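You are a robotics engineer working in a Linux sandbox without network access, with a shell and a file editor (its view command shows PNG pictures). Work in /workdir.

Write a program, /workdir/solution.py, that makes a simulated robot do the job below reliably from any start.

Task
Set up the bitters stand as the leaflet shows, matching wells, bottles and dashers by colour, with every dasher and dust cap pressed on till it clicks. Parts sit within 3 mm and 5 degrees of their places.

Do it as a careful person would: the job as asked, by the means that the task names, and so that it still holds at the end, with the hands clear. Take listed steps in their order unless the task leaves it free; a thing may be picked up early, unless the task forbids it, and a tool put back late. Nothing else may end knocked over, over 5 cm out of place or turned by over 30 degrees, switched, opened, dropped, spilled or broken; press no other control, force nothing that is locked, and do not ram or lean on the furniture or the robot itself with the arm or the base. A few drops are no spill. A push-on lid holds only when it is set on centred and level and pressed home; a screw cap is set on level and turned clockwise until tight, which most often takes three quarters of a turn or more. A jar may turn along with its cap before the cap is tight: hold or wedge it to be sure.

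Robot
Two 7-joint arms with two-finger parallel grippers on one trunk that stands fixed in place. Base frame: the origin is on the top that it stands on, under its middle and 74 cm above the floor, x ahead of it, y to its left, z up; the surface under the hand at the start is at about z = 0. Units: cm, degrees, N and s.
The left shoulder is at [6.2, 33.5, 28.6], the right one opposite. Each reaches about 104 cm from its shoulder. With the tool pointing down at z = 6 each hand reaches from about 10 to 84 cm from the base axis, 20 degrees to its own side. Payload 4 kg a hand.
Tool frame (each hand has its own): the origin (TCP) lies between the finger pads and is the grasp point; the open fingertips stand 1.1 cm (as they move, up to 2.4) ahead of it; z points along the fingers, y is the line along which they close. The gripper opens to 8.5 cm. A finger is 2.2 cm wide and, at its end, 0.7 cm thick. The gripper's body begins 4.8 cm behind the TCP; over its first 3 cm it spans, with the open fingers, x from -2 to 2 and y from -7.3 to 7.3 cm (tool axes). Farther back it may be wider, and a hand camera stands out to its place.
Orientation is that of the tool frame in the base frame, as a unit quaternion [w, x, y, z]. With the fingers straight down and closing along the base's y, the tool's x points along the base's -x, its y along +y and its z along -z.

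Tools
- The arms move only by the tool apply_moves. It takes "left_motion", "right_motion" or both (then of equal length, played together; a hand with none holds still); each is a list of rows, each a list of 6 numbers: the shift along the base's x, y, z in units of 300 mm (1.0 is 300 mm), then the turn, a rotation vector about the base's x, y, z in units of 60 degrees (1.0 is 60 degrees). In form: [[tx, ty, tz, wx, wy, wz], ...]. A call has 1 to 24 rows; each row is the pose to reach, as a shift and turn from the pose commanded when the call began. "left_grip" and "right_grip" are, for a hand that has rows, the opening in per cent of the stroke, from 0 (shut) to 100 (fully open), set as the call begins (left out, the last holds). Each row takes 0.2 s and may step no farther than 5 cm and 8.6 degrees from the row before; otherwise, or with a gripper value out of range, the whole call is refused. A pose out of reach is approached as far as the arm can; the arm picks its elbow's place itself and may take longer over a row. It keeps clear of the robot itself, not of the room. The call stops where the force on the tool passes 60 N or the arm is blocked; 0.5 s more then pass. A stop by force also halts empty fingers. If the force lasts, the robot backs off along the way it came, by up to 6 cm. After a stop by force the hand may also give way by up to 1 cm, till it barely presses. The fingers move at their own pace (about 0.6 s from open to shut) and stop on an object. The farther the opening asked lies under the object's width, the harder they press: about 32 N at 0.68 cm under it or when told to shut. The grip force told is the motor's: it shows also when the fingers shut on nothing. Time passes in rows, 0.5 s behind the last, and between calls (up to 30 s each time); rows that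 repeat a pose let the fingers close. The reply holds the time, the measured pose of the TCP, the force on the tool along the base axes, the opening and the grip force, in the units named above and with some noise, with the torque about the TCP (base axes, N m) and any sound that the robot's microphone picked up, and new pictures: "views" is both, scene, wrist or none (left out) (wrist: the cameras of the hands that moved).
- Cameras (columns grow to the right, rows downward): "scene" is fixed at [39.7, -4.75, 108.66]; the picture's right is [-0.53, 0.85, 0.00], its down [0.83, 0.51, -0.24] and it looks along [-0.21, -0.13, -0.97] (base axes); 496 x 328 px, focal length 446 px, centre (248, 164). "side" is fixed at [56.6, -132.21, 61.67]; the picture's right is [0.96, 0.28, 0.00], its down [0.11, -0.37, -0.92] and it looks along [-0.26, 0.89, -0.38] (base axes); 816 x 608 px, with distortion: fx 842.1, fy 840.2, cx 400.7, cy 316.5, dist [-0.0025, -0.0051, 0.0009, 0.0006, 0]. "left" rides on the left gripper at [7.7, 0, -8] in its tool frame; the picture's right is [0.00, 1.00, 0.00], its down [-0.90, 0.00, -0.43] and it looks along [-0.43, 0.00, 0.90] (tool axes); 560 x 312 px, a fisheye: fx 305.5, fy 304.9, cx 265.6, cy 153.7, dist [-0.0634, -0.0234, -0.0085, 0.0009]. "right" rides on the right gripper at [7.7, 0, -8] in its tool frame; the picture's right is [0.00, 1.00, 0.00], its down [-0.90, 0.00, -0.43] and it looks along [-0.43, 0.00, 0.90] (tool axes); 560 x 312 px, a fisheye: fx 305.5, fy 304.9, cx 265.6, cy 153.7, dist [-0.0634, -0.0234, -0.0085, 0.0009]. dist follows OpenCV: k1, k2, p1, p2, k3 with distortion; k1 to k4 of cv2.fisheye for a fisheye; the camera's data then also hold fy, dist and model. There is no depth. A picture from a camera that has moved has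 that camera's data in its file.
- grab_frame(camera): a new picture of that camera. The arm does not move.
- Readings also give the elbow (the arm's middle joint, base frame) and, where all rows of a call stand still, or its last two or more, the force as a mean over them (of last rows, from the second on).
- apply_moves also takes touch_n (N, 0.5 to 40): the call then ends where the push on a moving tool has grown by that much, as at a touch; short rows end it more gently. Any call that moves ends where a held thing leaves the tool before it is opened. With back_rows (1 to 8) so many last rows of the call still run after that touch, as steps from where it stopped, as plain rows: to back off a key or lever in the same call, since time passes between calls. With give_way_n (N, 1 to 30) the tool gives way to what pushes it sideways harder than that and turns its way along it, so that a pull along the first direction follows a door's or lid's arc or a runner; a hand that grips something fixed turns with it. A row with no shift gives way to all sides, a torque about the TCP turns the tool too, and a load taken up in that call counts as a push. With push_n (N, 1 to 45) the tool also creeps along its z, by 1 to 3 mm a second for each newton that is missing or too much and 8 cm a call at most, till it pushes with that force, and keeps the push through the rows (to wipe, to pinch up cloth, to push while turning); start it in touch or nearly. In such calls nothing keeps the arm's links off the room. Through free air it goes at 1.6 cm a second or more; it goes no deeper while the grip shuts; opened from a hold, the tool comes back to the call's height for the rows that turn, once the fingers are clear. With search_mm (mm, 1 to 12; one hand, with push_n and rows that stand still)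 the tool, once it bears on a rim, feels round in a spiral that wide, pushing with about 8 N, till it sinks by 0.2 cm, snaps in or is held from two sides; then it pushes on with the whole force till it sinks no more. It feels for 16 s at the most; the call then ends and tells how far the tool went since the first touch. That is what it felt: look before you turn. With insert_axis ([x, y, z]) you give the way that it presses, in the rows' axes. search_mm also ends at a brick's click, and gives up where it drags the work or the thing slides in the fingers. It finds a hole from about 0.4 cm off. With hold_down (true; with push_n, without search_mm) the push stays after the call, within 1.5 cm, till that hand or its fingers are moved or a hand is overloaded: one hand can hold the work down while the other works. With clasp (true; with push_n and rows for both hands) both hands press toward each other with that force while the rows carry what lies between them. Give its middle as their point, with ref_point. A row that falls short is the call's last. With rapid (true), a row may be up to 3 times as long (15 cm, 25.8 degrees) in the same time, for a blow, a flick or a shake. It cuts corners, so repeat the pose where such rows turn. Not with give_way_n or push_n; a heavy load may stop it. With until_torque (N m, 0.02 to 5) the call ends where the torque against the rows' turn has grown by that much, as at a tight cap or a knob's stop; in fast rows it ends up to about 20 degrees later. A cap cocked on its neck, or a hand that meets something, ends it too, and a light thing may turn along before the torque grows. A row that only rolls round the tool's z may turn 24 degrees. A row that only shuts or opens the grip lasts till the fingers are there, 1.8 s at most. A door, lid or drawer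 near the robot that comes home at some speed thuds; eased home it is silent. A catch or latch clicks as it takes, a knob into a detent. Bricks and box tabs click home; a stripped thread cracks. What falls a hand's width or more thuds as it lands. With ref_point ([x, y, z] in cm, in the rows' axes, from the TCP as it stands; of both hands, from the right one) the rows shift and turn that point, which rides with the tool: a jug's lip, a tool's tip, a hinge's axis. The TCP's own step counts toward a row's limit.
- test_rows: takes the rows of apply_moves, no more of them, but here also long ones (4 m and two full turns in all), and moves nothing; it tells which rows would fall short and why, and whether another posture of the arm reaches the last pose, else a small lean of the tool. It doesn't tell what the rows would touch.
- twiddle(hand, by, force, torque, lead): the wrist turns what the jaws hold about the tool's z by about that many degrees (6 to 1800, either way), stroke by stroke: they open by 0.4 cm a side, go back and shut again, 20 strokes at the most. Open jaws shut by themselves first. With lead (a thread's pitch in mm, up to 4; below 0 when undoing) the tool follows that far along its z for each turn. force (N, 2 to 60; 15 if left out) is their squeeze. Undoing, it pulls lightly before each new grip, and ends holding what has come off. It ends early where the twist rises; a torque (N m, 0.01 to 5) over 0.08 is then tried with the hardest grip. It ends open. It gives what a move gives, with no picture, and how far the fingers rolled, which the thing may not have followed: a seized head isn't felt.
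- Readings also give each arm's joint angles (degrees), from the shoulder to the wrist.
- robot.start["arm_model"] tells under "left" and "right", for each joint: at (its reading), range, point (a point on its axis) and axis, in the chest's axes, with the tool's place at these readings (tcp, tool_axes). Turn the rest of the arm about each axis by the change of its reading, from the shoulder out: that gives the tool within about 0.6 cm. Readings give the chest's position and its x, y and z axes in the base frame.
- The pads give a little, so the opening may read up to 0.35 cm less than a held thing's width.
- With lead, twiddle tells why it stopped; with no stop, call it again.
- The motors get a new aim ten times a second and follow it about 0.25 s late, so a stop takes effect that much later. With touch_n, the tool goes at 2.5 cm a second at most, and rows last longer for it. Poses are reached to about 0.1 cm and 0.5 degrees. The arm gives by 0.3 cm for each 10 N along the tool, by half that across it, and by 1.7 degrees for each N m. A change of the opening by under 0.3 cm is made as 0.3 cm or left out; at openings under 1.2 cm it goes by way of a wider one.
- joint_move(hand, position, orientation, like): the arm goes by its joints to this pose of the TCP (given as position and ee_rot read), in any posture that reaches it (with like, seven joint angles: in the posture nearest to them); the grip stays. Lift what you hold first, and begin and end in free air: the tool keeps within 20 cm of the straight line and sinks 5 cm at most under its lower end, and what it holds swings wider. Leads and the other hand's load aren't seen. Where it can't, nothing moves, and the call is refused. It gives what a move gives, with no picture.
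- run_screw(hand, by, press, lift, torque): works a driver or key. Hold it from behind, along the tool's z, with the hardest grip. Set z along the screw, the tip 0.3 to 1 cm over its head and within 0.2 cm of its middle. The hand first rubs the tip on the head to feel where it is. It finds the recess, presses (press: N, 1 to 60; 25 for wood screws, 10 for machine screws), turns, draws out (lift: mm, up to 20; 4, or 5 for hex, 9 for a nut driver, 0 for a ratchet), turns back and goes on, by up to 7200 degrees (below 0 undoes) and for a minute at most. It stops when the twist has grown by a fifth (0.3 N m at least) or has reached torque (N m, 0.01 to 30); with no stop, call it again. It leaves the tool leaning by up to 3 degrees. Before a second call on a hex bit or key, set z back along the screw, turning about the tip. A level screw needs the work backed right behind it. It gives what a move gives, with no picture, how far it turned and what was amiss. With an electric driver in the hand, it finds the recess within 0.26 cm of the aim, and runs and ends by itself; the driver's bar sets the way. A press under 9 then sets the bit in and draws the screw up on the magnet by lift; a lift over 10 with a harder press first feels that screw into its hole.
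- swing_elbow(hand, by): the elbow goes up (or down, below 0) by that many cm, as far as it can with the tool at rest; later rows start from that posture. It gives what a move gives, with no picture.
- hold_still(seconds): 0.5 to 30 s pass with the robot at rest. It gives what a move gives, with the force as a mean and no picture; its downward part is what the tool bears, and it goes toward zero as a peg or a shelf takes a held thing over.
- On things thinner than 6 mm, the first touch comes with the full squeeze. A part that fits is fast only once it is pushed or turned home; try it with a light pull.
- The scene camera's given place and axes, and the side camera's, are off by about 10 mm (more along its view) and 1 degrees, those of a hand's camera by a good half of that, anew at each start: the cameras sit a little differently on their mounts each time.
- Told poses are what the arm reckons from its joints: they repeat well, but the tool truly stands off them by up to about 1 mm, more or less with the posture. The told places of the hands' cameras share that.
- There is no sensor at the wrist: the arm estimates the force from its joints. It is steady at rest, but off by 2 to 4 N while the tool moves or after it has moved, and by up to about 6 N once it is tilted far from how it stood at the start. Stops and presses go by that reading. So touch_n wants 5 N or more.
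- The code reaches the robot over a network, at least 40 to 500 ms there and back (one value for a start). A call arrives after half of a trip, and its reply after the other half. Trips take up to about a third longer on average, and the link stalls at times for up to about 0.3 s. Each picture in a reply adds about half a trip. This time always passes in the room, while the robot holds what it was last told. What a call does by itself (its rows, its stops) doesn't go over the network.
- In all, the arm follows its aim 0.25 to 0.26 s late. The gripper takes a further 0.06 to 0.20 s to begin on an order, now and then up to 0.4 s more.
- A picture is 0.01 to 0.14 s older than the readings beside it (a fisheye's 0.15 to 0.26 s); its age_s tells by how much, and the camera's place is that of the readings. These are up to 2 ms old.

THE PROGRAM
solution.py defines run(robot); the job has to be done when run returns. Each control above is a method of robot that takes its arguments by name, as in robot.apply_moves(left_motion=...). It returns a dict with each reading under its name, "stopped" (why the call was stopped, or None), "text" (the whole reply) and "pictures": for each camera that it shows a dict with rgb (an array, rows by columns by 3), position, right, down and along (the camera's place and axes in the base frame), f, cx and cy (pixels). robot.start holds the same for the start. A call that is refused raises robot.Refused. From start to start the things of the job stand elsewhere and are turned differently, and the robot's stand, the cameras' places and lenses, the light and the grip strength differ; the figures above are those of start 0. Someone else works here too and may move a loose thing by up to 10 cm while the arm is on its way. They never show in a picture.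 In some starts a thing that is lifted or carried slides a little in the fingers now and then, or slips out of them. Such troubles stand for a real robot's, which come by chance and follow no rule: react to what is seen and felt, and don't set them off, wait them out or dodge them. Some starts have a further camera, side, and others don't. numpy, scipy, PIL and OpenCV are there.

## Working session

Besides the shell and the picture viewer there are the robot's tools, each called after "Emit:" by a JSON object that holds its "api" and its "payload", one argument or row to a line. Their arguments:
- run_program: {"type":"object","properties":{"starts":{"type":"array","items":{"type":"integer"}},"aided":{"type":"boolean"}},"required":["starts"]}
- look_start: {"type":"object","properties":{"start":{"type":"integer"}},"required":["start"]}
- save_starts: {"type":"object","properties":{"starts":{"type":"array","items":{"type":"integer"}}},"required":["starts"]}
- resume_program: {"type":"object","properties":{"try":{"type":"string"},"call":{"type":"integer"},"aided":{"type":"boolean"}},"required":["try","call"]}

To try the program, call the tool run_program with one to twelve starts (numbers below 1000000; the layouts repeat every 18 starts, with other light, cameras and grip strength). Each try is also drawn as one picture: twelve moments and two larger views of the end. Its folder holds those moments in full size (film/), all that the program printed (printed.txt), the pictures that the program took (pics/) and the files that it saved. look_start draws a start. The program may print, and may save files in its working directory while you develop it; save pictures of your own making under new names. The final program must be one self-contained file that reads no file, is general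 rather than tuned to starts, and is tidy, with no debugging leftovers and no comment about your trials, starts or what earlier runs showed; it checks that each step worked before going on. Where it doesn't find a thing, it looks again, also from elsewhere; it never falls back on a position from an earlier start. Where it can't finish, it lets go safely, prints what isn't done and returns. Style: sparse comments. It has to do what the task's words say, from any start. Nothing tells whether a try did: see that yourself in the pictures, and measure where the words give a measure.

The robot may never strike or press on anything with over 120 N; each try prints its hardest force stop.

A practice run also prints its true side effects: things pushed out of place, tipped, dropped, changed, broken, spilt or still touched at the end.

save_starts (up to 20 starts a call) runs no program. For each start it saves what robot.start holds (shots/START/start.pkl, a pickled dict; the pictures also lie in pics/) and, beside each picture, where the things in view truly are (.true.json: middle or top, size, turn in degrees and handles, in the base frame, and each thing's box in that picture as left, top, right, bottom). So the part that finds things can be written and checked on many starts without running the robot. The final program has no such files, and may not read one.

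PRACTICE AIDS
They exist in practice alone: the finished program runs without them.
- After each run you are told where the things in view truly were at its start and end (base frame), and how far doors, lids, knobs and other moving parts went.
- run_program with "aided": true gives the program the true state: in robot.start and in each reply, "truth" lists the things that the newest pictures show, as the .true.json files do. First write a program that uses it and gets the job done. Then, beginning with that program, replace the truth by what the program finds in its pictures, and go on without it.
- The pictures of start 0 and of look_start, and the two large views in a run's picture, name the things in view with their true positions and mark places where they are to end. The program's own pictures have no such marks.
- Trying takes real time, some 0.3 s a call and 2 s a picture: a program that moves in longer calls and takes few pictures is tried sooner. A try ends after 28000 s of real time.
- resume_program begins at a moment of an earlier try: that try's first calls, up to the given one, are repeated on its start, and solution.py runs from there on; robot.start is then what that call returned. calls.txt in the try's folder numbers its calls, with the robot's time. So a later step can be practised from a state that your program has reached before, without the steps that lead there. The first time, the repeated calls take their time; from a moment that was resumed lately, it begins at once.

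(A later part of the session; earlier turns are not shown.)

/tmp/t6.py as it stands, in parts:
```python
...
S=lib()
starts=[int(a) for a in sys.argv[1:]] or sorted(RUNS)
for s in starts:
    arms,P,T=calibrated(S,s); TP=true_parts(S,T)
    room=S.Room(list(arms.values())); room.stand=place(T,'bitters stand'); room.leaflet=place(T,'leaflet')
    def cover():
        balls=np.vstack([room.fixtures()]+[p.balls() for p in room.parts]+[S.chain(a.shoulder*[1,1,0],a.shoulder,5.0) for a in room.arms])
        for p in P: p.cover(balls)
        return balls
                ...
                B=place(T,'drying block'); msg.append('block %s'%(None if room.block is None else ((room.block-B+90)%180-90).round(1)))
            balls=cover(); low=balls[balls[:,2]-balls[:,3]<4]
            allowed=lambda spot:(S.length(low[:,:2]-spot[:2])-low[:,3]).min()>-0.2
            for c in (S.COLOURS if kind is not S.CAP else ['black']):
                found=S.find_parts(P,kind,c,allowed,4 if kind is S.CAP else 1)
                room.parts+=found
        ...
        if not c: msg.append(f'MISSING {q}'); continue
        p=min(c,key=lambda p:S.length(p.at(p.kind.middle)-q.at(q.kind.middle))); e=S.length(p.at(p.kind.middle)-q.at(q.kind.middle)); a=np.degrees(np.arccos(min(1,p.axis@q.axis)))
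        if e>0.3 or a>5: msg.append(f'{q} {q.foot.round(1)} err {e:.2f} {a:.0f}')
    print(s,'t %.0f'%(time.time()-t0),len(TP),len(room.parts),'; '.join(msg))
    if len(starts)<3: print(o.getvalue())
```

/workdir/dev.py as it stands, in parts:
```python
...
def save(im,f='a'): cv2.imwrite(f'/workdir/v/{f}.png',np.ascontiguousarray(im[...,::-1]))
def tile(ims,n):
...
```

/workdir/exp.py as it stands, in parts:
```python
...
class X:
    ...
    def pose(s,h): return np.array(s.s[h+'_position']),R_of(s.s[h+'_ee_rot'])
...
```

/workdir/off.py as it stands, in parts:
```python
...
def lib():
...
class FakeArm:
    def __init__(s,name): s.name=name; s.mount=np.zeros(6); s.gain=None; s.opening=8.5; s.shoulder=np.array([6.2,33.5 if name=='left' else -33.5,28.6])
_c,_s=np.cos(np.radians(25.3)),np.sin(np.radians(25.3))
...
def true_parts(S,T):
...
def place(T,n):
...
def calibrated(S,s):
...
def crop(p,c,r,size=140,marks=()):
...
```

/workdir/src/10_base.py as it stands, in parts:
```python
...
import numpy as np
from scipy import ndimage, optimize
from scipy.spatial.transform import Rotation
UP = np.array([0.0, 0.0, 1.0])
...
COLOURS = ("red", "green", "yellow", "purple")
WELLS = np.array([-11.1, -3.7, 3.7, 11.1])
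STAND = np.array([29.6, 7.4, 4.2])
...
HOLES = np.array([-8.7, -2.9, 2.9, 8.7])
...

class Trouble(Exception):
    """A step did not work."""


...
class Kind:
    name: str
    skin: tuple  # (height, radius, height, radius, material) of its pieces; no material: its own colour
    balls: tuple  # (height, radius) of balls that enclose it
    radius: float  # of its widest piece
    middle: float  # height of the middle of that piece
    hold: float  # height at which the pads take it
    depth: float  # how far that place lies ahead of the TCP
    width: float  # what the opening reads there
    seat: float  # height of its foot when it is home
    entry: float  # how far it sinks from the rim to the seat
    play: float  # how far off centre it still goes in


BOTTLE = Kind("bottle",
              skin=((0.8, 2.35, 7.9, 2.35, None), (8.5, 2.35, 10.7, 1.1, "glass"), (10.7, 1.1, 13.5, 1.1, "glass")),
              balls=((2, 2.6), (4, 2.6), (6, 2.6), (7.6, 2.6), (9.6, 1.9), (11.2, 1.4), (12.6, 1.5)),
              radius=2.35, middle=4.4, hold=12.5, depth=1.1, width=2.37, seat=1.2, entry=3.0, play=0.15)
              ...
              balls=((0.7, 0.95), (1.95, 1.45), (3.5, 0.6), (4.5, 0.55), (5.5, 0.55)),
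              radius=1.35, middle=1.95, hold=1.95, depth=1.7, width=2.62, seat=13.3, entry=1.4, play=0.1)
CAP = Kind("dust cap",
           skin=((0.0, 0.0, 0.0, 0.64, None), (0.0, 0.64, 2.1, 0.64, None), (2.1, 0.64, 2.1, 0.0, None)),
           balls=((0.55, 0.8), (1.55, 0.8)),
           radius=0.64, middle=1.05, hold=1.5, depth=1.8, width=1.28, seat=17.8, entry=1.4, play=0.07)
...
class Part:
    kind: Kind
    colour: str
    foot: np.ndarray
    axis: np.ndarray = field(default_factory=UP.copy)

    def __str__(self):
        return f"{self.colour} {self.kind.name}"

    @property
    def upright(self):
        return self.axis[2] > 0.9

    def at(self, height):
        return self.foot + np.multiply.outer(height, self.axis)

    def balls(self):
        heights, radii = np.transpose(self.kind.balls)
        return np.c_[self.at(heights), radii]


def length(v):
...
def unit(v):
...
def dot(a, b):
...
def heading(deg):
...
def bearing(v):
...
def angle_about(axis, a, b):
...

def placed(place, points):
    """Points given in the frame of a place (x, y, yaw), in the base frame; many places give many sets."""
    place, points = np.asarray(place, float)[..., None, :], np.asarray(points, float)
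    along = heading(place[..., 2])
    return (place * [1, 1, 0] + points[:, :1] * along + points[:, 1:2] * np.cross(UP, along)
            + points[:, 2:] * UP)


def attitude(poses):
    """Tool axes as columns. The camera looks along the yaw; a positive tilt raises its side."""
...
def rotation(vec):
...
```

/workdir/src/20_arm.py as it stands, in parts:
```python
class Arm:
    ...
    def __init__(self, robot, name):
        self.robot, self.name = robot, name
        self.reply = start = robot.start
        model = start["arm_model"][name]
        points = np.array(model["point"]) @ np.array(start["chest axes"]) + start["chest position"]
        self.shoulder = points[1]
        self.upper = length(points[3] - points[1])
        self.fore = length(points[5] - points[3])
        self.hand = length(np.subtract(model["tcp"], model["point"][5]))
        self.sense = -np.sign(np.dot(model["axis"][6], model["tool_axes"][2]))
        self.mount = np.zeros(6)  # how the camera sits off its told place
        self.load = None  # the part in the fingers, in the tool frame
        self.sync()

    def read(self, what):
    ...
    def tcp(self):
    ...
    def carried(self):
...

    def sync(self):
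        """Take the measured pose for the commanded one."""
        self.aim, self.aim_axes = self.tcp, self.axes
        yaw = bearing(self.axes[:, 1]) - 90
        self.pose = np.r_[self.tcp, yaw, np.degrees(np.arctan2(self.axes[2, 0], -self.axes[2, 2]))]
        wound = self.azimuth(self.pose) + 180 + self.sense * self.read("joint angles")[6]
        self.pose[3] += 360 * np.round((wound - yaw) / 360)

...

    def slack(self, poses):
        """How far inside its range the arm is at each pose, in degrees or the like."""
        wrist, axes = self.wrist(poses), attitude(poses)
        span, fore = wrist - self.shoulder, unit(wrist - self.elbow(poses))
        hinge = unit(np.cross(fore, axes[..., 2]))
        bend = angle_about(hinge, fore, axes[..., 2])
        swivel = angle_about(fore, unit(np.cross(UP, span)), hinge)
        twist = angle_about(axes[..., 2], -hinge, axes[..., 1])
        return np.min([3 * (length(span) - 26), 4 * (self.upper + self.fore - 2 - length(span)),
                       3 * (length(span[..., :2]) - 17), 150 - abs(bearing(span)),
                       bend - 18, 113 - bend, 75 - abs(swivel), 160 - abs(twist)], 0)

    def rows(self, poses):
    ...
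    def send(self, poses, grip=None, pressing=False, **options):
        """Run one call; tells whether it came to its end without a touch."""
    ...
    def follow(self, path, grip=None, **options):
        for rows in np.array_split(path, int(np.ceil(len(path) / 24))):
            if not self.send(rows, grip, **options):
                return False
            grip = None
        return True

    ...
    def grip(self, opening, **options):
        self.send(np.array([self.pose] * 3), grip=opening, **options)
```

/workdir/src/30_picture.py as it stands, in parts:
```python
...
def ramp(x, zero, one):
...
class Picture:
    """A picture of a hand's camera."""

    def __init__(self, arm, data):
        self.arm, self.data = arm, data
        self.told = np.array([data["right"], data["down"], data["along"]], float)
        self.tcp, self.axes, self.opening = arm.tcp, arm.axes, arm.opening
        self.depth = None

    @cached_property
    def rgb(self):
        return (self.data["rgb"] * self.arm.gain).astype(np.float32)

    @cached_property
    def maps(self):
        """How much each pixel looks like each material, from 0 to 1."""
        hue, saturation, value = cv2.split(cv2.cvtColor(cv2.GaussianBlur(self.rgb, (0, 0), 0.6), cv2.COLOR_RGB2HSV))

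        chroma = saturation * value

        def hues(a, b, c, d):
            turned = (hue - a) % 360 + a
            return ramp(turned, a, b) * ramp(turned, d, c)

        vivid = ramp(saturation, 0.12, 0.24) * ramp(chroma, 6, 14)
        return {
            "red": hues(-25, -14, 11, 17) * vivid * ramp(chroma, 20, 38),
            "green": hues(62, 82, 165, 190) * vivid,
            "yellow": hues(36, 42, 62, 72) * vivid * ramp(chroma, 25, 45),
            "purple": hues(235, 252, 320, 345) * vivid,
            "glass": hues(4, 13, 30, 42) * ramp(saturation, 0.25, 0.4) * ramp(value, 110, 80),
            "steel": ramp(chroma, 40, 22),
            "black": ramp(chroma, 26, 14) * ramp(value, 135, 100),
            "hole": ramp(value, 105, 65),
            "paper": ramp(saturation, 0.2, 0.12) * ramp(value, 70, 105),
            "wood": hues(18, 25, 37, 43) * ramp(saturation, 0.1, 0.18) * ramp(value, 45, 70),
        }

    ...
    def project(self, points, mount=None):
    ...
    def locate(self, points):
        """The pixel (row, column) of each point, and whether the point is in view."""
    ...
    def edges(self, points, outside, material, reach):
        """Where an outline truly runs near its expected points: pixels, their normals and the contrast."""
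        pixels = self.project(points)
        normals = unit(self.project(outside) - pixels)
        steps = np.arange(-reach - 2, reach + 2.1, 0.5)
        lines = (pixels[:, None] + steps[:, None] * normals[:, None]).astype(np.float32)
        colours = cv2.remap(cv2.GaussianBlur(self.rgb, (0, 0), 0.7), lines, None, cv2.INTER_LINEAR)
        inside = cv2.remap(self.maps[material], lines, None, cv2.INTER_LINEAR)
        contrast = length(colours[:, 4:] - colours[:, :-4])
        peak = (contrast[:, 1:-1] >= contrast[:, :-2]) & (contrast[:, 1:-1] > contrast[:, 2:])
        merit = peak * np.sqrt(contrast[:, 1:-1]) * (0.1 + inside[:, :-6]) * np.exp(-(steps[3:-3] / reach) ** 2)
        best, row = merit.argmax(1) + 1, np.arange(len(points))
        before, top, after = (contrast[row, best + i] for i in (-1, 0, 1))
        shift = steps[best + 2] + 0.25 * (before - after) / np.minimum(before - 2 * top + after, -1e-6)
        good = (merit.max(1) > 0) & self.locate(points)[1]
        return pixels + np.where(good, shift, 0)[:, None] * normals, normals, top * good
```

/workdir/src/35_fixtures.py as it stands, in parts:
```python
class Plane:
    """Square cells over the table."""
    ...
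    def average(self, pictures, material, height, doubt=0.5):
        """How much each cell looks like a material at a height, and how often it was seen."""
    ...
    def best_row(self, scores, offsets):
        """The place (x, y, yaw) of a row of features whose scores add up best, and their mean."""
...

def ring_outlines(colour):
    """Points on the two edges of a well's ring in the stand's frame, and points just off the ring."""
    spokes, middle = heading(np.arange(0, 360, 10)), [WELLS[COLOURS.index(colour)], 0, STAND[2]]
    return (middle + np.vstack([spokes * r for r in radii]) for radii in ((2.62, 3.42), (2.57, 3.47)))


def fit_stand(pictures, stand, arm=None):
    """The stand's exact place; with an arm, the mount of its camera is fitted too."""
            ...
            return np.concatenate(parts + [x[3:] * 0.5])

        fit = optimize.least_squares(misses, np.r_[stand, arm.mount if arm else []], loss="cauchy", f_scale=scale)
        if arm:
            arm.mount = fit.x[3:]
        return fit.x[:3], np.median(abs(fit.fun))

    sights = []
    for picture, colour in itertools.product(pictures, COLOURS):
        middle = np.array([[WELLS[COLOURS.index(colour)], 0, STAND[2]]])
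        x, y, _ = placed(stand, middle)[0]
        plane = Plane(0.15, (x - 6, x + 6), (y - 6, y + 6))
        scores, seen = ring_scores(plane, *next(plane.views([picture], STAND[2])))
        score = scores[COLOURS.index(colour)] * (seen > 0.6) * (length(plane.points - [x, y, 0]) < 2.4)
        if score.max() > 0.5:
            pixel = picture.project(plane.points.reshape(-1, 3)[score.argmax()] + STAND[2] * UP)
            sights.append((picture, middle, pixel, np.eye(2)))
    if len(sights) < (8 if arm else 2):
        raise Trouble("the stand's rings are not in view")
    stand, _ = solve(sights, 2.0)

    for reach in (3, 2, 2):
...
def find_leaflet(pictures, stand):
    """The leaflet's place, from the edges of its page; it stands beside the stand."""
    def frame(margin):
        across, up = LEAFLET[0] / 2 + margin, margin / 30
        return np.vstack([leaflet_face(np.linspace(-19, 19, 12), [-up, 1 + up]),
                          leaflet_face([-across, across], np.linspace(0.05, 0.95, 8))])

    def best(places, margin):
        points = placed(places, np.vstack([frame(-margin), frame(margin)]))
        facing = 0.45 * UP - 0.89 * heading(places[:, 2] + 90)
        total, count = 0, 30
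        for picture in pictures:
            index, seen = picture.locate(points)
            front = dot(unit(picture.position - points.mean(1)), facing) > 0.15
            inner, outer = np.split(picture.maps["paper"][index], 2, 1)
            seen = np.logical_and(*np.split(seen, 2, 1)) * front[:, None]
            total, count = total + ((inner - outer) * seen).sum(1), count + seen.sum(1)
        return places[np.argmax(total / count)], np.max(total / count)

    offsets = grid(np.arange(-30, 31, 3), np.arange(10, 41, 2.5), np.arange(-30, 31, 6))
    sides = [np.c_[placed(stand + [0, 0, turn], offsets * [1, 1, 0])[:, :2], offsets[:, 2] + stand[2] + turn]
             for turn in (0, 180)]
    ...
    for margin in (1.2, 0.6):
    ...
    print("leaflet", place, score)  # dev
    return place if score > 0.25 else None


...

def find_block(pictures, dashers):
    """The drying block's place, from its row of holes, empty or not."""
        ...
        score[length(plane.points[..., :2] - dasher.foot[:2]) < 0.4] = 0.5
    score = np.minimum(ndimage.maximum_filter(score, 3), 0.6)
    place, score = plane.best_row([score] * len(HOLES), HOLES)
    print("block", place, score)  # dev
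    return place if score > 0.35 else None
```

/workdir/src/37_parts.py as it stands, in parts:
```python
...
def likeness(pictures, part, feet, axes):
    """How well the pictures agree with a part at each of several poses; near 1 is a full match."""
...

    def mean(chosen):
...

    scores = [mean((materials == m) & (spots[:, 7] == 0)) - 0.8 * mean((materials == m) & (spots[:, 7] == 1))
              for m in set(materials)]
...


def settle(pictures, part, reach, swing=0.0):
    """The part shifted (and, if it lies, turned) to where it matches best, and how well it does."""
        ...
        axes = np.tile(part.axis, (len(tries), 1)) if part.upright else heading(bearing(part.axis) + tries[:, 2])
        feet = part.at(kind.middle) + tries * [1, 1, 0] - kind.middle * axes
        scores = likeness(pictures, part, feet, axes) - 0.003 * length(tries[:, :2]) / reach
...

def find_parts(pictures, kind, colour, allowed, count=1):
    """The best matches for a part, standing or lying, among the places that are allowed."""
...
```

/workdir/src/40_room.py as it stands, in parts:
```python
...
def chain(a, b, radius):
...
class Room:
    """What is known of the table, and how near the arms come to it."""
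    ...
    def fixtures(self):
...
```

View /workdir/v/a.png

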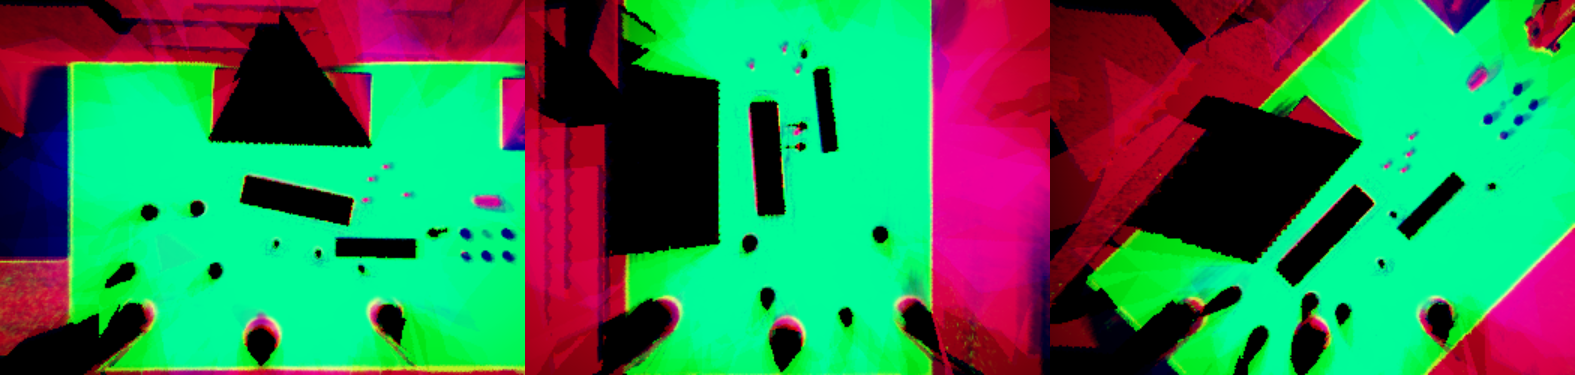

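```bash
cd /workdir && python3 - <<'E'
def sub(f,a,b):
    s=open(f).read(); assert s.count(a)==1,(f,a,s.count(a)); open(f,'w').write(s.replace(a,b))
f='src/20_arm.py'
sub(f,'''        self.mount = np.zeros(6)  # how the camera sits off its told place
''','''        self.mount = np.zeros(6)  # how the camera sits off its told place
        self.gain = np.ones(3)  # what takes out the camera's colour cast
''')
sub(f,'''    def sync(self):''','''    def heard(self, sound):
        return any(line.startswith("heard") and sound in line for line in self.reply["text"].splitlines())

    def sync(self):''')
sub(f,'''    def slack(self, poses):
        """How far inside its range the arm is at each pose, in degrees or the like."""
        wrist, axes = self.wrist(poses), attitude(poses)
        span, fore = wrist - self.shoulder, unit(wrist - self.elbow(poses))
        hinge = unit(np.cross(fore, axes[..., 2]))
        bend = angle_about(hinge, fore, axes[..., 2])
        swivel = angle_about(fore, unit(np.cross(UP, span)), hinge)
        twist = angle_about(axes[..., 2], -hinge, axes[..., 1])
        return np.min([3 * (length(span) - 26), 4 * (self.upper + self.fore - 2 - length(span)),
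                       3 * (length(span[..., :2]) - 17), 150 - abs(bearing(span)),
                       bend - 18, 113 - bend, 75 - abs(swivel), 160 - abs(twist)], 0)
''','''    def joints(self, poses):
        wrist, elbow, axes = self.wrist(poses), self.elbow(poses), attitude(poses)
        span, upper, fore = wrist - self.shoulder, elbow - self.shoulder, unit(wrist - elbow)
        across, hinge = unit(np.cross(UP, span)), unit(np.cross(fore, axes[..., 2]))
        return np.array([self.sense * bearing(span), angle_about(across, UP, upper), 0 * span[..., 0],
                         angle_about(across, upper, fore), -self.sense * angle_about(fore, across, hinge),
                         angle_about(hinge, fore, axes[..., 2]),
                         -self.sense * angle_about(axes[..., 2], -hinge, axes[..., 1])])

    def slack(self, poses):
        """How far inside its range the arm is at each pose, in degrees or the like."""
        turn, lean, _, fold, swivel, bend, twist = self.joints(poses)
        reach = length(self.wrist(poses) - self.shoulder)
        return np.min([150 - abs(turn), 3 * (lean - 5), 2 * (141 - fold), 4 * (self.upper + self.fore - 2 - reach),
                       75 - abs(swivel), bend - 18, 113 - bend, 160 - abs(twist)], 0)

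    def untangle(self):
        """Come back from a posture with the upper arm turned round."""
        if self.read("joint angles")[1] > 0:
            return
        print("untangle", self.name, self.read("joint angles"), self.joints(self.pose))  # dev
        try:
            self.reply = self.robot.joint_move(hand=self.name, position=self.tcp.tolist(),
                                               orientation=self.read("ee_rot").tolist(),
                                               like=self.joints(self.pose).tolist())
        except self.robot.Refused as refusal:
            print(f"The {self.name} arm keeps its posture: {refusal}")
        print("   ->", self.read("joint angles"))  # dev
        self.sync()
''')
sub(f,'''        for rows in np.array_split(path, int(np.ceil(len(path) / 24))):''','''        path = np.vstack([path, path[-1]])
        for rows in np.array_split(path, int(np.ceil(len(path) / 24))):''')
sub(f,'''        self.send(np.array([self.pose] * 3), grip=opening, **options)''','''        self.send(np.array([self.pose] * 3), grip=opening, **options)

    def lower(self, pose, force, step):
        """Go to a pose with care; tells whether the tool met something on the way."""
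        count = int(length(pose[:3] - self.pose[:3]) / step) + 1
        return not self.follow(np.linspace(self.pose, pose, count + 1)[1:], touch_n=force, pressing=True)''')

f='src/30_picture.py'
sub(f,'''        self.depth = None

''','''        self.load = arm.carried().balls() if arm.load else np.zeros((0, 4))
        self.depth = None

''')
sub(f,'''    @cached_property
    def rgb(self):
        return (self.data["rgb"] * self.arm.gain).astype(np.float32)
''','''    @cached_property
    def rgb(self):
        return cv2.GaussianBlur((self.data["rgb"] * self.arm.gain).astype(np.float32), (0, 0), 0.65)
''')
sub(f,'''cv2.cvtColor(cv2.GaussianBlur(self.rgb, (0, 0), 0.6), cv2.COLOR_RGB2HSV))

''','''cv2.cvtColor(self.rgb, cv2.COLOR_RGB2HSV))
''')
sub(f,'''        """Where an outline truly runs near its expected points: pixels, their normals and the contrast."""
        pixels = self.project(points)
        normals = unit(self.project(outside) - pixels)
''','''        """Where an outline truly runs near the expected one: which points show, their pixels and normals."""
        pixels = self.project(points)
        normals = unit(np.gradient(pixels, axis=0)[:, ::-1] * [1, -1])
        normals *= np.sign(dot(normals, self.project(outside) - pixels))[:, None]
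''')
sub(f,'''cv2.remap(cv2.GaussianBlur(self.rgb, (0, 0), 0.7), lines''','''cv2.remap(self.rgb, lines''')
sub(f,'''        good = (merit.max(1) > 0) & self.locate(points)[1]
        return pixels + np.where(good, shift, 0)[:, None] * normals, normals, top * good''','''        good = (merit.max(1) > 0) & (top > 10) & self.locate(points)[1]
        return good, (pixels + shift[:, None] * normals)[good], normals[good]''')

f='src/35_fixtures.py'
sub(f,'''def ring_outlines(colour):
    """Points on the two edges of a well's ring in the stand's frame, and points just off the ring."""
    spokes, middle = heading(np.arange(0, 360, 10)), [WELLS[COLOURS.index(colour)], 0, STAND[2]]
    return (middle + np.vstack([spokes * r for r in radii]) for radii in ((2.62, 3.42), (2.57, 3.47)))


''','')
sub(f,'''        for picture, colour in itertools.product(pictures, COLOURS):
            points, outside = ring_outlines(colour)
            pixels, normals, contrast = picture.edges(placed(stand, points), placed(stand, outside), colour, reach)
            good = contrast > 12
            sights.append((picture, points[good], pixels[good], normals[good]))
''','''        for picture, colour, radii in itertools.product(pictures, COLOURS, ((2.62, 2.57), (3.42, 3.47))):
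            middle = [WELLS[COLOURS.index(colour)], 0, STAND[2]]
            points, outside = (middle + r * heading(np.arange(0, 360, 10)) for r in radii)
            good, pixels, normals = picture.edges(placed(stand, points), placed(stand, outside), colour, reach)
            if good.any():
                sights.append((picture, points[good], pixels, normals))
''')
sub(f,'''def find_block(''','''def survey_table(pictures, balls):
    """Bare spots of the table top, and balls round unknown things on it."""
    plane = Plane(1.0)
    wood, seen = plane.average(pictures, "wood", 0, 0.1)
    bare = (wood > 0.6) & (seen > 0.8)
    other = (wood < 0.3) & (seen > 0.8) & (gap_to(balls, plane.points) > 1.5)
    other &= ndimage.distance_transform_edt(~bare) < 2.5
    other &= ndimage.binary_erosion(ndimage.binary_fill_holes(wood > 0.3))
    room = ndimage.distance_transform_edt(np.pad(bare | (gap_to(balls, plane.points) < 1.5), 1))[1:-1, 1:-1]
    clutter = [np.c_[plane.points[other] + z * UP, np.full(other.sum(), 1.2)] for z in (1, 3)]
    return plane.points[bare & (room > 7)], np.vstack(clutter)


def find_block(''')
f='src/10_base.py'
sub(f,'''def placed(place''','''def gap_to(balls, points):
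    """How far points lie from the nearest ball, seen from above."""
    distances, nearest = spatial.KDTree(balls[:, :2]).query(points[..., :2], 4)
    return (distances - balls[nearest, 3]).min(-1)


def placed(place''')
sub(f,'from scipy import ndimage, optimize','from scipy import ndimage, optimize, spatial')
s=open('src/37_parts.py').read()
s=s[:s.index('def find_parts')]+'''def find_parts(pictures, kind, colour, balls, count=1):
    """The best matches for a part that stands or lies on the table, clear of the given balls."""
    plane = Plane(0.4)
    look, _ = plane.average(pictures, colour, kind.middle)
    spread = kind.radius / plane.cell
    look = ndimage.gaussian_filter(look, 0.7 * spread) - ndimage.gaussian_filter(look, 2.5 * spread)
    if kind is CAP:
        wood, seen = plane.average(pictures, "wood", 0, 0.1)
        ring, seen = plane.ring(1.6, 2.4), np.minimum(seen, 1)
        look *= ramp(cv2.filter2D(wood * seen, -1, ring) / (cv2.filter2D(seen, -1, ring) + 0.05), 0.55, 0.75)
    peaks = (look == ndimage.maximum_filter(look, int(2 * spread) + 2)) & (look > 0.02)
    spots = plane.points[peaks][np.argsort(-look[peaks])]
    found = []
    for spot in spots[gap_to(balls[balls[:, 2] - balls[:, 3] < 4], spots) > -0.2][:2 * count + 3]:
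        near = sorted((p for p in pictures if p.locate(spot + kind.middle * UP)[1]),
                      key=lambda p: length(p.position - spot))[:8]
        if not near:
            continue
        reach = 0.5 + 0.6 * kind.radius
        standing = [settle(near, Part(kind, colour, spot + z * UP), reach) for z in kind.rests]
        lying = Part(kind, colour, spot + [-kind.middle, 0, kind.radius], heading(0.0))
        lying, score = settle(near, lying, reach * (1 + (kind is BOTTLE)), 180)
        print("  ", kind.name, colour, spot[:2], [float(round(s, 2)) for _, s in standing], round(score, 2))  # dev
        found.append(max([*standing, (lying, score - 0.05)], key=lambda match: match[1]))
    chosen = []
    for part, score in sorted(found, key=lambda match: -match[1]):
        if score > 0.4 and all(length(part.centre - p.centre) > 1.2 for p in chosen):
            chosen.append(part)
    return chosen[:count]


def outlines(part, eye):
    """Curves along which a part's outline runs as seen from a point: points, points just off it, material."""
    rise = dot(eye - part.foot, part.axis)
    front = eye - part.at(rise)
    away, front = length(front), unit(front)
    side = np.cross(part.axis, front)

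    def around(z, r, angle):
        return part.at(z) + np.multiply.outer(r * np.cos(angle), front) + np.multiply.outer(r * np.sin(angle), side)

    for z0, r0, z1, r1, material in part.kind.skin:
        if r0 != r1 or away < 1.5 * r0:
            continue
        limb = np.arccos(r0 / away)
        heights = np.linspace(z0 + 0.1, z1 - 0.1, 6)
        for angle in (-limb, limb):
            yield around(heights, r0, angle), around(heights, r0 + 0.05, angle), material or part.colour
        if material:
            continue
        near, far = np.linspace(0.2 - limb, limb - 0.2, 14), np.linspace(limb + 0.2, 2 * np.pi - limb - 0.2, 14)
        for z, end in ((z0, -1), (z1, 1)):
            if part.kind is not BOTTLE and end * (rise - z) > 0:
                yield around(z, r0, far), around(z, r0 + 0.05, far), part.colour
            else:
                yield around(z, r0, near), around(z + 0.05 * end, r0, near), part.colour
    if part.kind is BOTTLE and rise > 16:
        circle = np.linspace(0, 6, 20)
        for r, off in ((1.1, 1.15), (0.85, 0.8)):
            yield around(13.5, r, circle), around(13.5, off, circle), "hole"


def fit_part(pictures, part, doubt, pivot=None, turn=0.0):
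    """A part's exact pose from its outlines, and the share of them that agree with it.

    doubt tells how far off it may be along x, y and z, and turn by how many degrees about the pivot axis.
    """
    hold = part.at(part.kind.hold)

    def motion(x):
        matrix = rotation(x[3] * turn * (UP if pivot is None else pivot))
        return matrix, hold + x[:3] * doubt - matrix @ hold

    def misses(x):
        matrix, shift = motion(x)
        return np.concatenate([dot(p.project(points @ matrix.T + shift) - pixels, normals) + 0.5 * x[4]
                               for p, points, pixels, normals in sights])

    def soft(x):
        miss = misses(x)
        return np.r_[np.sign(miss) * 0.7 * np.sqrt(np.log1p((miss / 0.7) ** 2)), x]

    x = np.zeros(5)
    for reach in (5, 3, 2):
        (matrix, shift), sights, expected = motion(x), [], 1
        for picture in pictures:
            curves = []
            for points, outside, material in outlines(part, (picture.position - shift) @ matrix):
                good, pixels, normals = picture.edges(points @ matrix.T + shift, outside @ matrix.T + shift,
                                                      material, reach)
                curves.append((points[good], pixels, normals))
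                expected += picture.locate(points @ matrix.T + shift)[1].sum()
            if curves:
                sights.append((picture, *map(np.vstack, zip(*curves))))
        if expected < 10:
            return part, 0.0
        x = optimize.least_squares(soft, x).x
    matrix, shift = motion(x)
    DEBUG["fit"] = sights, x  # dev
    return replace(part, foot=matrix @ part.foot + shift, axis=matrix @ part.axis), (abs(misses(x)) < 0.8).sum() / expected
'''
s=s.replace('feet = part.at(kind.middle) + tries','feet = part.centre + tries')
open('src/37_parts.py','w').write(s)
f='src/10_base.py'
sub(f,'''    def at(self, height):''','''    @property
    def centre(self):
        return self.at(self.kind.middle)

    def at(self, height):''')
sub(f,'''    play: float  # how far off centre it still goes in
''','''    play: float  # how far off centre it still goes in
    rests: tuple = (0.0,)  # heights at which its foot may stand at first
''')
sub(f,'entry=1.4, play=0.1)','entry=1.4, play=0.1,\n              rests=(0.0, 0.6))')
sub(f,'''class Trouble(''','''DEBUG = {}  # dev
class Trouble(''')
sub('off.py','s.opening=8.5;','s.opening=8.5; s.load=None;')
s=open('/tmp/t6.py').read()
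s=s.replace("""balls=cover(); low=balls[balls[:,2]-balls[:,3]<4]
            allowed=lambda spot:(S.length(low[:,:2]-spot[:2])-low[:,3]).min()>-0.2""","balls=cover()").replace("c,allowed,","c,balls,").replace("a.shoulder,5.0","a.shoulder,5.6")
s=s.replace("        if e>0.3 or a>5","""        if e<2:
            room.parts.remove(p); cover(); room.parts.append(p)
            near=sorted((x for x in P if x.locate(p.centre)[1]),key=lambda x:S.length(x.position-p.centre))[:6]
            p2,sc=S.fit_part(near,p,[.3,.3,.1],None,0 if p.upright else 5); E.append((p.kind.name,e,S.length((p2.centre-q.centre)[:2]),(p2.centre-q.centre)[2],sc))
        if e>0.4 or a>5""").replace("for s in starts:","E=[]\nfor s in starts:")
s+='''
for k in ('bottle','dasher','dust cap'):
    a=np.array([e[1:] for e in E if e[0]==k]); print(k,np.percentile(a,[5,50,95],axis=0).T.round(2).tolist())
'''
open('/tmp/t6.py','w').write(s)
E
(timeout 570 python3 /tmp/t6.py 18 19 20 21 22 23 24 25 26 > /tmp/o1 2>&1 &  timeout 570 python3 /tmp/t6.py 27 28 29 30 31 32 33 34 35 > /tmp/o2 2>&1; wait); cat /tmp/o1 /tmp/o2
```

```text
18 t 14 12 12 block [-0.2 -0.  -5. ]; black dust cap [ 48.5 -25.8   0. ] err 6.64 0; black dust cap [ 44.3 -24.4   0. ] err 4.64 0; black dust cap [ 53.  -26.5   0. ] err 10.03 0
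19 t 16 12 12 block [-0.1 -0.4 -4. ]; green bottle [26.4 32.5  0. ] err 0.46 0; black dust cap [ 44.2 -22.    0. ] err 14.00 90; black dust cap [ 28.2 -35.9   0. ] err 30.00 90; black dust cap [ 49.3 -17.9   0. ] err 12.90 90; black dust cap [ 40.7 -18.6   0. ] err 10.09 90
20 t 14 12 12 block [-0.2 -0.4 -2. ]; black dust cap [ 27.3 -16.    0. ] err 18.39 90; black dust cap [ 42.8 -31.2   0. ] err 24.23 90; black dust cap [ 41.  -20.5   0. ] err 13.73 90; black dust cap [ 33.3 -29.2   0. ] err 24.38 90
21 t 15 12 12 block [ 0.1 -0.4 -4. ]; black dust cap [ 39.3 -36.8   0. ] err 17.99 0; black dust cap [ 51.2 -22.6   0. ] err 10.20 0; black dust cap [ 37.4 -27.3   0. ] err 9.37 0
22 t 16 12 12 block [ 0.1 -0.5 -4. ]; black dust cap [ 42.6 -32.9   0. ] err 14.46 0
23 t 13 12 12 block [ 0.1 -0.5 -4. ]; purple bottle [27.2 16.2  0. ] err 0.42 0; black dust cap [ 40.9 -22.3   0. ] err 7.37 0; black dust cap [ 30.1 -15.6   0. ] err 16.19 90; black dust cap [ 35.9 -21.6   0. ] err 12.20 0
24 t 14 12 12 block [-0.2 -0.1 -4. ]; red bottle [22.9 29.   0. ] err 0.45 0; yellow bottle [15.9 34.2  0. ] err 0.48 0; black dust cap [ 31.6 -10.9   0. ] err 13.59 90; black dust cap [ 27.5 -18.8   0. ] err 22.32 90; black dust cap [ 36.3 -14.6   0. ] err 14.53 90; purple dasher [ 8.8 -0.5  0. ] err 0.72 90; black dust cap [ 44.6 -18.2   0. ] err 17.93 90
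25 t 12 12 12 block [-0.2 -0.5 -2. ]; black dust cap [ 28.6 -24.4   0. ] err 14.67 0; yellow dasher [ 10.9 -27.7   1.3] err 1.75 176; black dust cap [ 51.4 -16.2   0. ] err 8.31 0
26 t 15 12 12 block [-0.2 -0.3 -3. ]; black dust cap [ 37.8 -38.3   0. ] err 10.84 0; black dust cap [ 42.  -28.9   0. ] err 5.76 0; black dust cap [ 45.3 -32.9   0. ] err 10.38 0
bottle [[0.08, 0.18, 0.45], [0.02, 0.1, 0.18], [-0.05, 0.07, 0.2], [0.61, 0.69, 0.78]]
dasher [[0.05, 0.13, 0.45], [0.03, 0.08, 0.18], [-0.07, 0.02, 0.12], [0.59, 0.8, 0.86]]
dust cap [[0.06, 0.11, 0.15], [0.03, 0.06, 0.12], [-0.07, -0.03, 0.02], [0.8, 0.89, 0.96]]
27 t 13 12 12 block [-0.2 -0.4 -2. ]; black dust cap [31.8 -4.9  0. ] err 16.10 90; black dust cap [ 32.8 -19.7   0. ] err 26.83 90; black dust cap [46.1 -8.9  0. ] err 13.07 90; black dust cap [ 45.  -18.9   0. ] err 23.03 90
28 t 13 12 12 block [-0.6 -0.2  2. ]; black dust cap [ 57.5 -10.6   0. ] err 22.15 90; black dust cap [63.7 -0.7  0. ] err 18.31 90; black dust cap [67.7 10.6  0. ] err 19.09 90; purple dasher [ 43.3 -17.6   1.4] err 1.81 178; black dust cap [71.2 19.2  0. ] err 24.49 90
29 t 12 12 12 block [-0.4 -0.8 -3. ]; black dust cap [ 23.9 -31.1   0. ] err 14.21 0; black dust cap [ 31.8 -32.    0. ] err 17.13 0; black dust cap [ 42.3 -42.6   0. ] err 31.72 0
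30 t 14 12 12 block [-0.1 -0.5 -4. ]; black dust cap [ 32.9 -41.8   0. ] err 12.50 90; black dust cap [ 38.8 -39.7   0. ] err 10.30 90; black dust cap [ 46.2 -44.7   0. ] err 17.07 90; black dust cap [ 27.3 -49.2   0. ] err 21.38 90
31 t 13 12 12 block [-0.1 -0.5 -4. ]; red bottle [24.7 28.2  0. ] err 0.82 0; black dust cap [ 32.7 -20.3   0. ] err 19.35 90; black dust cap [ 21.7 -17.2   0. ] err 25.79 90; black dust cap [ 36.7 -21.4   0. ] err 18.24 90; black dust cap [ 39.4 -16.8   0. ] err 12.94 90
32 t 11 12 12 block [ 0.1 -0.6 -4. ]; black dust cap [ 35.6 -20.4   0. ] err 20.13 0; black dust cap [ 26.4 -12.7   0. ] err 9.26 0; black dust cap [ 35.9 -11.4   0. ] err 13.83 0
33 t 17 12 12 block [-0.1 -0.5 -4. ]; black dust cap [ 31.8 -34.5   0. ] err 6.75 0
34 t 16 12 11 block [ 0.1 -0.5 -4. ]; black dust cap [ 26. -34.   0.] err 19.02 0; MISSING yellow dasher
35 t 13 12 12 block [-0.3 -0.  -3. ]; black dust cap [54.2 -2.6  0. ] err 1.44 90; green dasher [50.6 -5.5  1.3] err 9.13 118; black dust cap [76.3  0.5  0. ] err 21.35 90; black dust cap [70.6 -2.9  0. ] err 15.30 90; black dust cap [71.8  9.1  0. ] err 16.31 90
bottle [[0.04, 0.18, 0.34], [0.05, 0.09, 0.16], [-0.04, 0.09, 0.16], [0.58, 0.67, 0.75]]
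dasher [[0.04, 0.13, 0.31], [0.02, 0.09, 0.18], [-0.05, 0.01, 0.11], [0.54, 0.74, 0.89]]
dust cap [[0.03, 0.15, 0.94], [0.03, 0.06, 0.89], [-0.28, -0.01, 0.05], [0.3, 0.86, 0.95]]
```

```bash
cd /workdir && (python3 /tmp/t6.py 19 34 | grep -E "cap black|dasher yellow" > /tmp/o1 &  python3 /tmp/t6.py 25 35 | grep -E "dasher yellow|dasher green" > /tmp/o2; wait); cat /tmp/o1 /tmp/o2 | cut -c1-70
```

```text
   dasher yellow [  8.4 -20.8] [0.59, 0.53] 0.32
   dasher yellow [ 22.4 -54.4] [0.15, 0.13] 0.22
   dasher yellow [ 28.4 -54.8] [0.13, 0.08] 0.18
   dasher yellow [26.8 -9.6] [0.24, 0.24] 0.31
   dasher yellow [ 60. -70.] [0.1, 0.08] 0.14
   dust cap black [ 49.2 -18. ] [0.66] 0.6
   dust cap black [ 40.8 -18.4] [0.72] 0.62
   dust cap black [ 44.4 -22. ] [0.66] 0.59
   dust cap black [ 28. -36.] [0.55] 0.5
   dust cap black [ 36.4 -11.2] [0.63] 0.74
   dust cap black [40.  14.4] [0.62] 0.86
   dust cap black [40.4  5.6] [0.45] 0.81
   dust cap black [40.   9.6] [0.47] 0.78
   dust cap black [40.4  1.6] [0.34] 0.66
   dust cap black [40.8 -8.8] [0.58] 0.82
   dust cap black [40.8 -3.2] [0.64] 0.83
   dasher yellow [ 13.2 -27.6] [0.38, 0.34] 0.29
   dasher yellow [ 22.8 -54.4] [0.16, 0.14] 0.23
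   dasher yellow [ 28.  -55.2] [0.15, 0.13] 0.2
   dasher yellow [24.4  2. ] [0.21, 0.22] 0.27
   dasher yellow [ 59.6 -70. ] [0.09, 0.08] 0.09
   dust cap black [ 37.6 -18.8] [0.74] 0.6
   dust cap black [ 33.2 -16.4] [0.76] 0.63
   dust cap black [ 48.4 -28.8] [0.67] 0.48
   dust cap black [ 26. -34.] [0.54] 0.49
   dust cap black [38.8 11.6] [0.56] 0.67
   dust cap black [ 22.8 -43.6] [0.24] 0.28
   dust cap black [38. 14.] [0.5] 0.73
   dust cap black [40.4  5.6] [0.37] 0.66
   dust cap black [41.6  2. ] [0.57] 0.65
   dust cap black [ 28.4 -70. ] [0.42] 0.62
   dust cap black [ 36.4 -46.8] [0.51] 0.54
   dasher green [16.4 -8.4] [0.76, 0.72] 0.5
   dasher green [ 28.  -54.4] [0.2, 0.2] 0.31
   dasher yellow [ 14.4 -28.4] [0.18, 0.16] 0.71
   dasher yellow [ 22.4 -54.4] [0.16, 0.14] 0.23
   dasher yellow [14.8 -7.6] [0.2, 0.21] 0.32
   dasher yellow [ 27.6 -55.6] [0.09, 0.06] 0.19
   dasher yellow [ 61.2 -70. ] [0.08, 0.09] 0.11
   dasher green [50.4 -3.6] [0.35, 0.32] 0.67
   dasher green [42.8  0.8] [0.29, 0.41] 0.71
   dasher yellow [68.8 -9.2] [0.54, 0.65] 0.29
   dasher yellow [50.4 -4.4] [0.1, 0.07] 0.31
   dasher yellow [12.8  2.4] [0.05, 0.06] 0.15
```

```bash
cd /workdir && cat > /tmp/t10.py <<'E'
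import sys; sys.path.insert(0,'/workdir')
from off import *
S=lib(); ims=[]
for s,kind,col in ((25,'dasher','yellow'),(28,'dasher','purple'),(35,'dasher','green'),(24,'dasher','purple'),(34,'dasher','yellow')):
    arms,P,T=calibrated(S,s); TP=true_parts(S,T); q=[p for p in TP if p.kind.name==kind and p.colour==col][0]
    room=S.Room(list(arms.values())); room.stand=place(T,'bitters stand'); room.leaflet=place(T,'leaflet'); room.parts=[p for p in TP if p.kind is S.BOTTLE]
    balls=np.vstack([room.fixtures()]+[p.balls() for p in room.parts]+[S.chain(a.shoulder*[1,1,0],a.shoulder,5.6) for a in room.arms])
    for p in P: p.cover(balls)
    near=sorted((x for x in P if x.locate(q.centre)[1]),key=lambda x:S.length(x.position-q.centre))[:8]
    print(s,q.foot,len(near),S.likeness(near,q,q.foot[None],q.axis[None]))
    row=[crop(p,q.at(2.8),5,150,[(p.project(q.at(np.array([0,5.9]))),(0,255,255))]) for p in near]; ims+=row+[row[0]*0]*(8-len(row))
save(tile(ims,8))
E
python3 /tmp/t10.py
```

```text
25 [ 10.87 -27.74   1.3 ] 8 [0.]
28 [ 43.3  -17.65   1.4 ] 8 [-0.07]
35 [50.6  -5.55  1.3 ] 8 [0.66]
24 [ 8.8 -0.5  0. ] 8 [0.43]
34 [ 13.3 -27.8   0. ] 8 [0.37]
```

View /workdir/v/a.png

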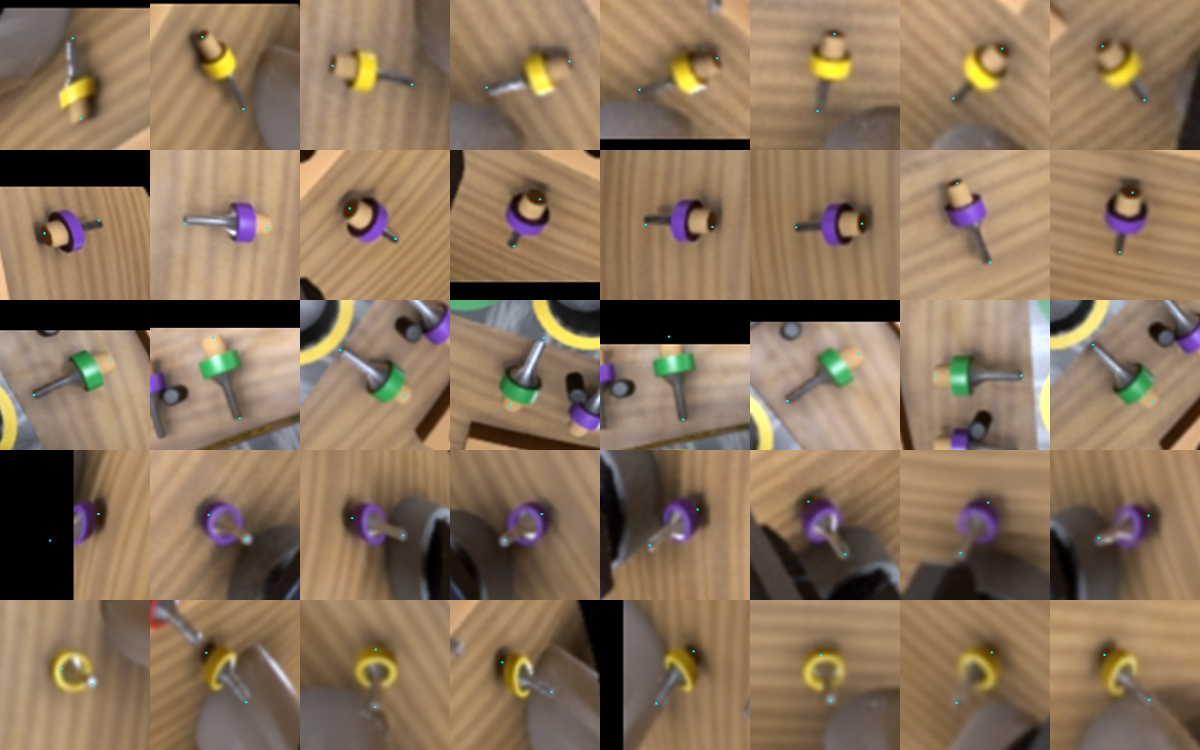

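```bash
cd /workdir && cat > sub.py <<'E'
def sub(f,a,b):
    f='/workdir/'+f if not f.startswith('/') else f
    s=open(f).read(); assert s.count(a)==1,(f,a,s.count(a)); open(f,'w').write(s.replace(a,b))
def between(f,a,b,new):
    f='/workdir/'+f if not f.startswith('/') else f
    s=open(f).read(); i=s.index(a); j=s.index(b,i) if b else len(s); open(f,'w').write(s[:i]+new+s[j:])
E
python3 - <<'E'
from sub import *
f='src/37_parts.py'
between(f,'    scores = [mean((materials','def settle','''    def score(material):
        return mean((materials == material) & (spots[:, 7] == 0)) - 0.8 * mean((materials == material) & (spots[:, 7] == 1))

    return np.mean([score(m) for m in (part.colour, part.colour, *set(materials))], 0)


''')
between(f,'        reach = 0.5 + 0.6 * kind.radius','def outlines','''        reach = 0.5 + 0.6 * kind.radius
        matches = [settle(near, Part(kind, colour, spot + z * UP), reach) for z in kind.rests]
        lying = Part(kind, colour, spot + [-kind.middle, 0, kind.radius], heading(0.0))
        matches.append(settle(near, lying, reach * (1 + (kind is BOTTLE)), 180))
        o = []  # dev
        for part, score in matches:
            if score > 0.3 and gap_between(part.balls(), balls) > -0.9:
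                part, agreement = fit_part(near[:5], part, [0.3, 0.3, 0.03], UP, 0 if part.upright else 5)
                found.append((part, (score + agreement) / 2 - (0 if part.upright else 0.05)))
                o.append(f"{part.foot[2]:.1f}: {score:.2f} {agreement:.2f}")  # dev
        if o: print("  ", kind.name, colour, spot[:2], o)  # dev
    chosen = []
    for part, score in sorted(found, key=lambda match: -match[1]):
        if score > 0.45 and all(length(part.centre - p.centre) > 1.2 for p in chosen):
            chosen.append(part)
    return chosen[:count]


''')
sub(f,'pivot=None, turn=0.0','pivot=UP, turn=0.0')
sub(f,'(UP if pivot is None else pivot)','pivot')
sub(f,'spots) > -0.2]','spots) > 0]')
sub('src/10_base.py','def placed(place','''def gap_between(a, b):
    return (length(a[:, None, :3] - b[:, :3]) - a[:, 3:] - b[:, 3]).min()


def placed(place''')
f='src/35_fixtures.py'
between(f,'    score = np.minimum(ndimage.maximum_filter(score, 3), 0.6)','    print("block"','''    score = ndimage.gaussian_filter(ndimage.maximum_filter(score, 2), 1)
    place, score = plane.best_row([score] * len(HOLES), HOLES)
''')
sub(f,'return place if score > 0.35 else None','return place if score > 0.25 else None')
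s=open('/tmp/t6.py').read()
s=s.replace("a=np.degrees(np.arccos(min(1,p.axis@q.axis)))","a=np.degrees(np.arccos(min(1,abs(p.axis@q.axis))))\n        if p.axis@q.axis<-.5: q.foot,q.axis=q.at(5.9),-q.axis; e=S.length(p.centre-q.centre)\n        if abs(p.foot[2]-q.foot[2])>.25: msg.append(f'{q} z {p.foot[2]:.2f} for {q.foot[2]}')")
i=s.index("        if e<2:"); j=s.index("        if e>0.4"); s=s[:i]+s[j:]; s=s[:s.index("for k in ('bottle'")]
s=s.replace("if len(starts)<3: print(o.getvalue())","open(f'/tmp/log{s}','w').write(o.getvalue())")
open('/tmp/t6.py','w').write(s)
E
cat > /tmp/all6.sh <<'E'
(timeout 570 python3 /tmp/t6.py 18 19 20 21 22 23 24 25 26 > /tmp/o1 2>&1 &  timeout 570 python3 /tmp/t6.py 27 28 29 30 31 32 33 34 35 > /tmp/o2 2>&1; wait); cat /tmp/o1 /tmp/o2 | cut -c1-220
E
sh /tmp/all6.sh; cat /tmp/log19
```

```text
18 t 15 12 12 block [ 0.1 -0.  -1. ]
19 t 20 12 12 block [0.2 0.2 0. ]
20 t 18 12 12 block [0.1 0.2 0. ]
21 t 16 12 12 block [0.1 0.2 0. ]
22 t 20 12 12 block [0.1 0.1 0. ]
23 t 18 12 12 block [0.1 0.1 0. ]
24 t 18 12 12 block [0.1 0.2 0. ]
25 t 14 12 12 block [0.1 0.1 0. ]
26 t 14 12 12 block [ 0.1 -0.   1. ]
27 t 18 12 12 block [0.1 0.2 0. ]
28 t 17 12 12 block [0.  0.1 0. ]; red dasher z 0.04 for 0.6; red dasher [50.2 -5.4  0.6] err 0.68 0
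29 t 16 12 12 block [-0.1  0.1 -1. ]; black dust cap [ 42.3 -42.6   0. ] err 0.40 0
30 t 16 12 12 block [0.2 0.1 0. ]
31 t 17 12 12 block [0.2 0.1 0. ]
32 t 18 12 12 block [0.4 0.3 0. ]
33 t 20 12 12 block [0.2 0.1 0. ]
34 t 16 12 12 block [0.1 0.1 0. ]
35 t 11 12 12 block [ 0.3  0.3 -1. ]
   bottle red [16.4  9.6] ['-0.0: 0.92 0.65', '2.3: 0.56 0.24']
   bottle green [27.2 32. ] ['-0.0: 0.51 0.56', '2.4: 0.31 0.31']
   bottle yellow [17.2 18. ] ['0.0: 0.87 0.63', '2.4: 0.48 0.24']
   bottle purple [28.  22.8] ['0.0: 0.89 0.62', '2.3: 0.50 0.25']
   dasher red [ 26.8 -16. ] ['0.0: 0.74 0.80', '0.5: 0.69 0.59', '1.3: 0.55 0.26']
   dasher red [ 22.4 -48.8] ['-0.0: 0.31 0.31', '1.3: 0.50 0.37']
   dasher red [16.8 -8.8] ['0.0: 0.32 0.55', '0.6: 0.31 0.77']
   dasher green [28.8 -9.2] ['0.0: 0.83 0.75', '0.5: 0.79 0.51', '1.4: 0.63 0.32']
   dasher green [ 28.4 -54.4] ['-0.0: 0.34 0.28', '0.6: 0.34 0.27', '1.3: 0.61 0.40']
   dasher yellow [  8.4 -20.8] ['-0.0: 0.79 0.75', '0.6: 0.75 0.58', '1.4: 0.60 0.42']
   dasher yellow [ 22.4 -54.4] ['-0.0: 0.45 0.38', '0.6: 0.39 0.35', '1.3: 0.67 0.45']
   dasher yellow [26.8 -9.6] ['1.4: 0.31 0.22']
   dasher purple [16.8 -7.6] ['0.0: 0.72 0.47', '0.6: 0.81 0.80', '1.3: 0.60 0.39']
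block [ 17.3 -10.3  92. ] 0.68450963
   dust cap black [ 49.2 -18. ] ['0.0: 0.66 0.89', '0.6: 0.60 0.55']
   dust cap black [ 40.8 -18.4] ['0.0: 0.72 0.88', '0.6: 0.62 0.55']
   dust cap black [ 44.4 -22. ] ['0.0: 0.66 0.90', '0.6: 0.59 0.62']
   dust cap black [ 28. -36.] ['0.0: 0.55 0.98', '0.6: 0.50 0.62']
   dust cap black [40.4  5.6] ['-0.0: 0.45 0.42']
   dust cap black [40.8 -8.8] ['0.0: 0.58 0.27']
   dust cap black [ 36.4 -46.4] ['0.0: 0.49 0.29', '0.6: 0.48 0.28']
   dust cap black [ 22.4 -43.6] ['0.6: 0.33 0.65']
```

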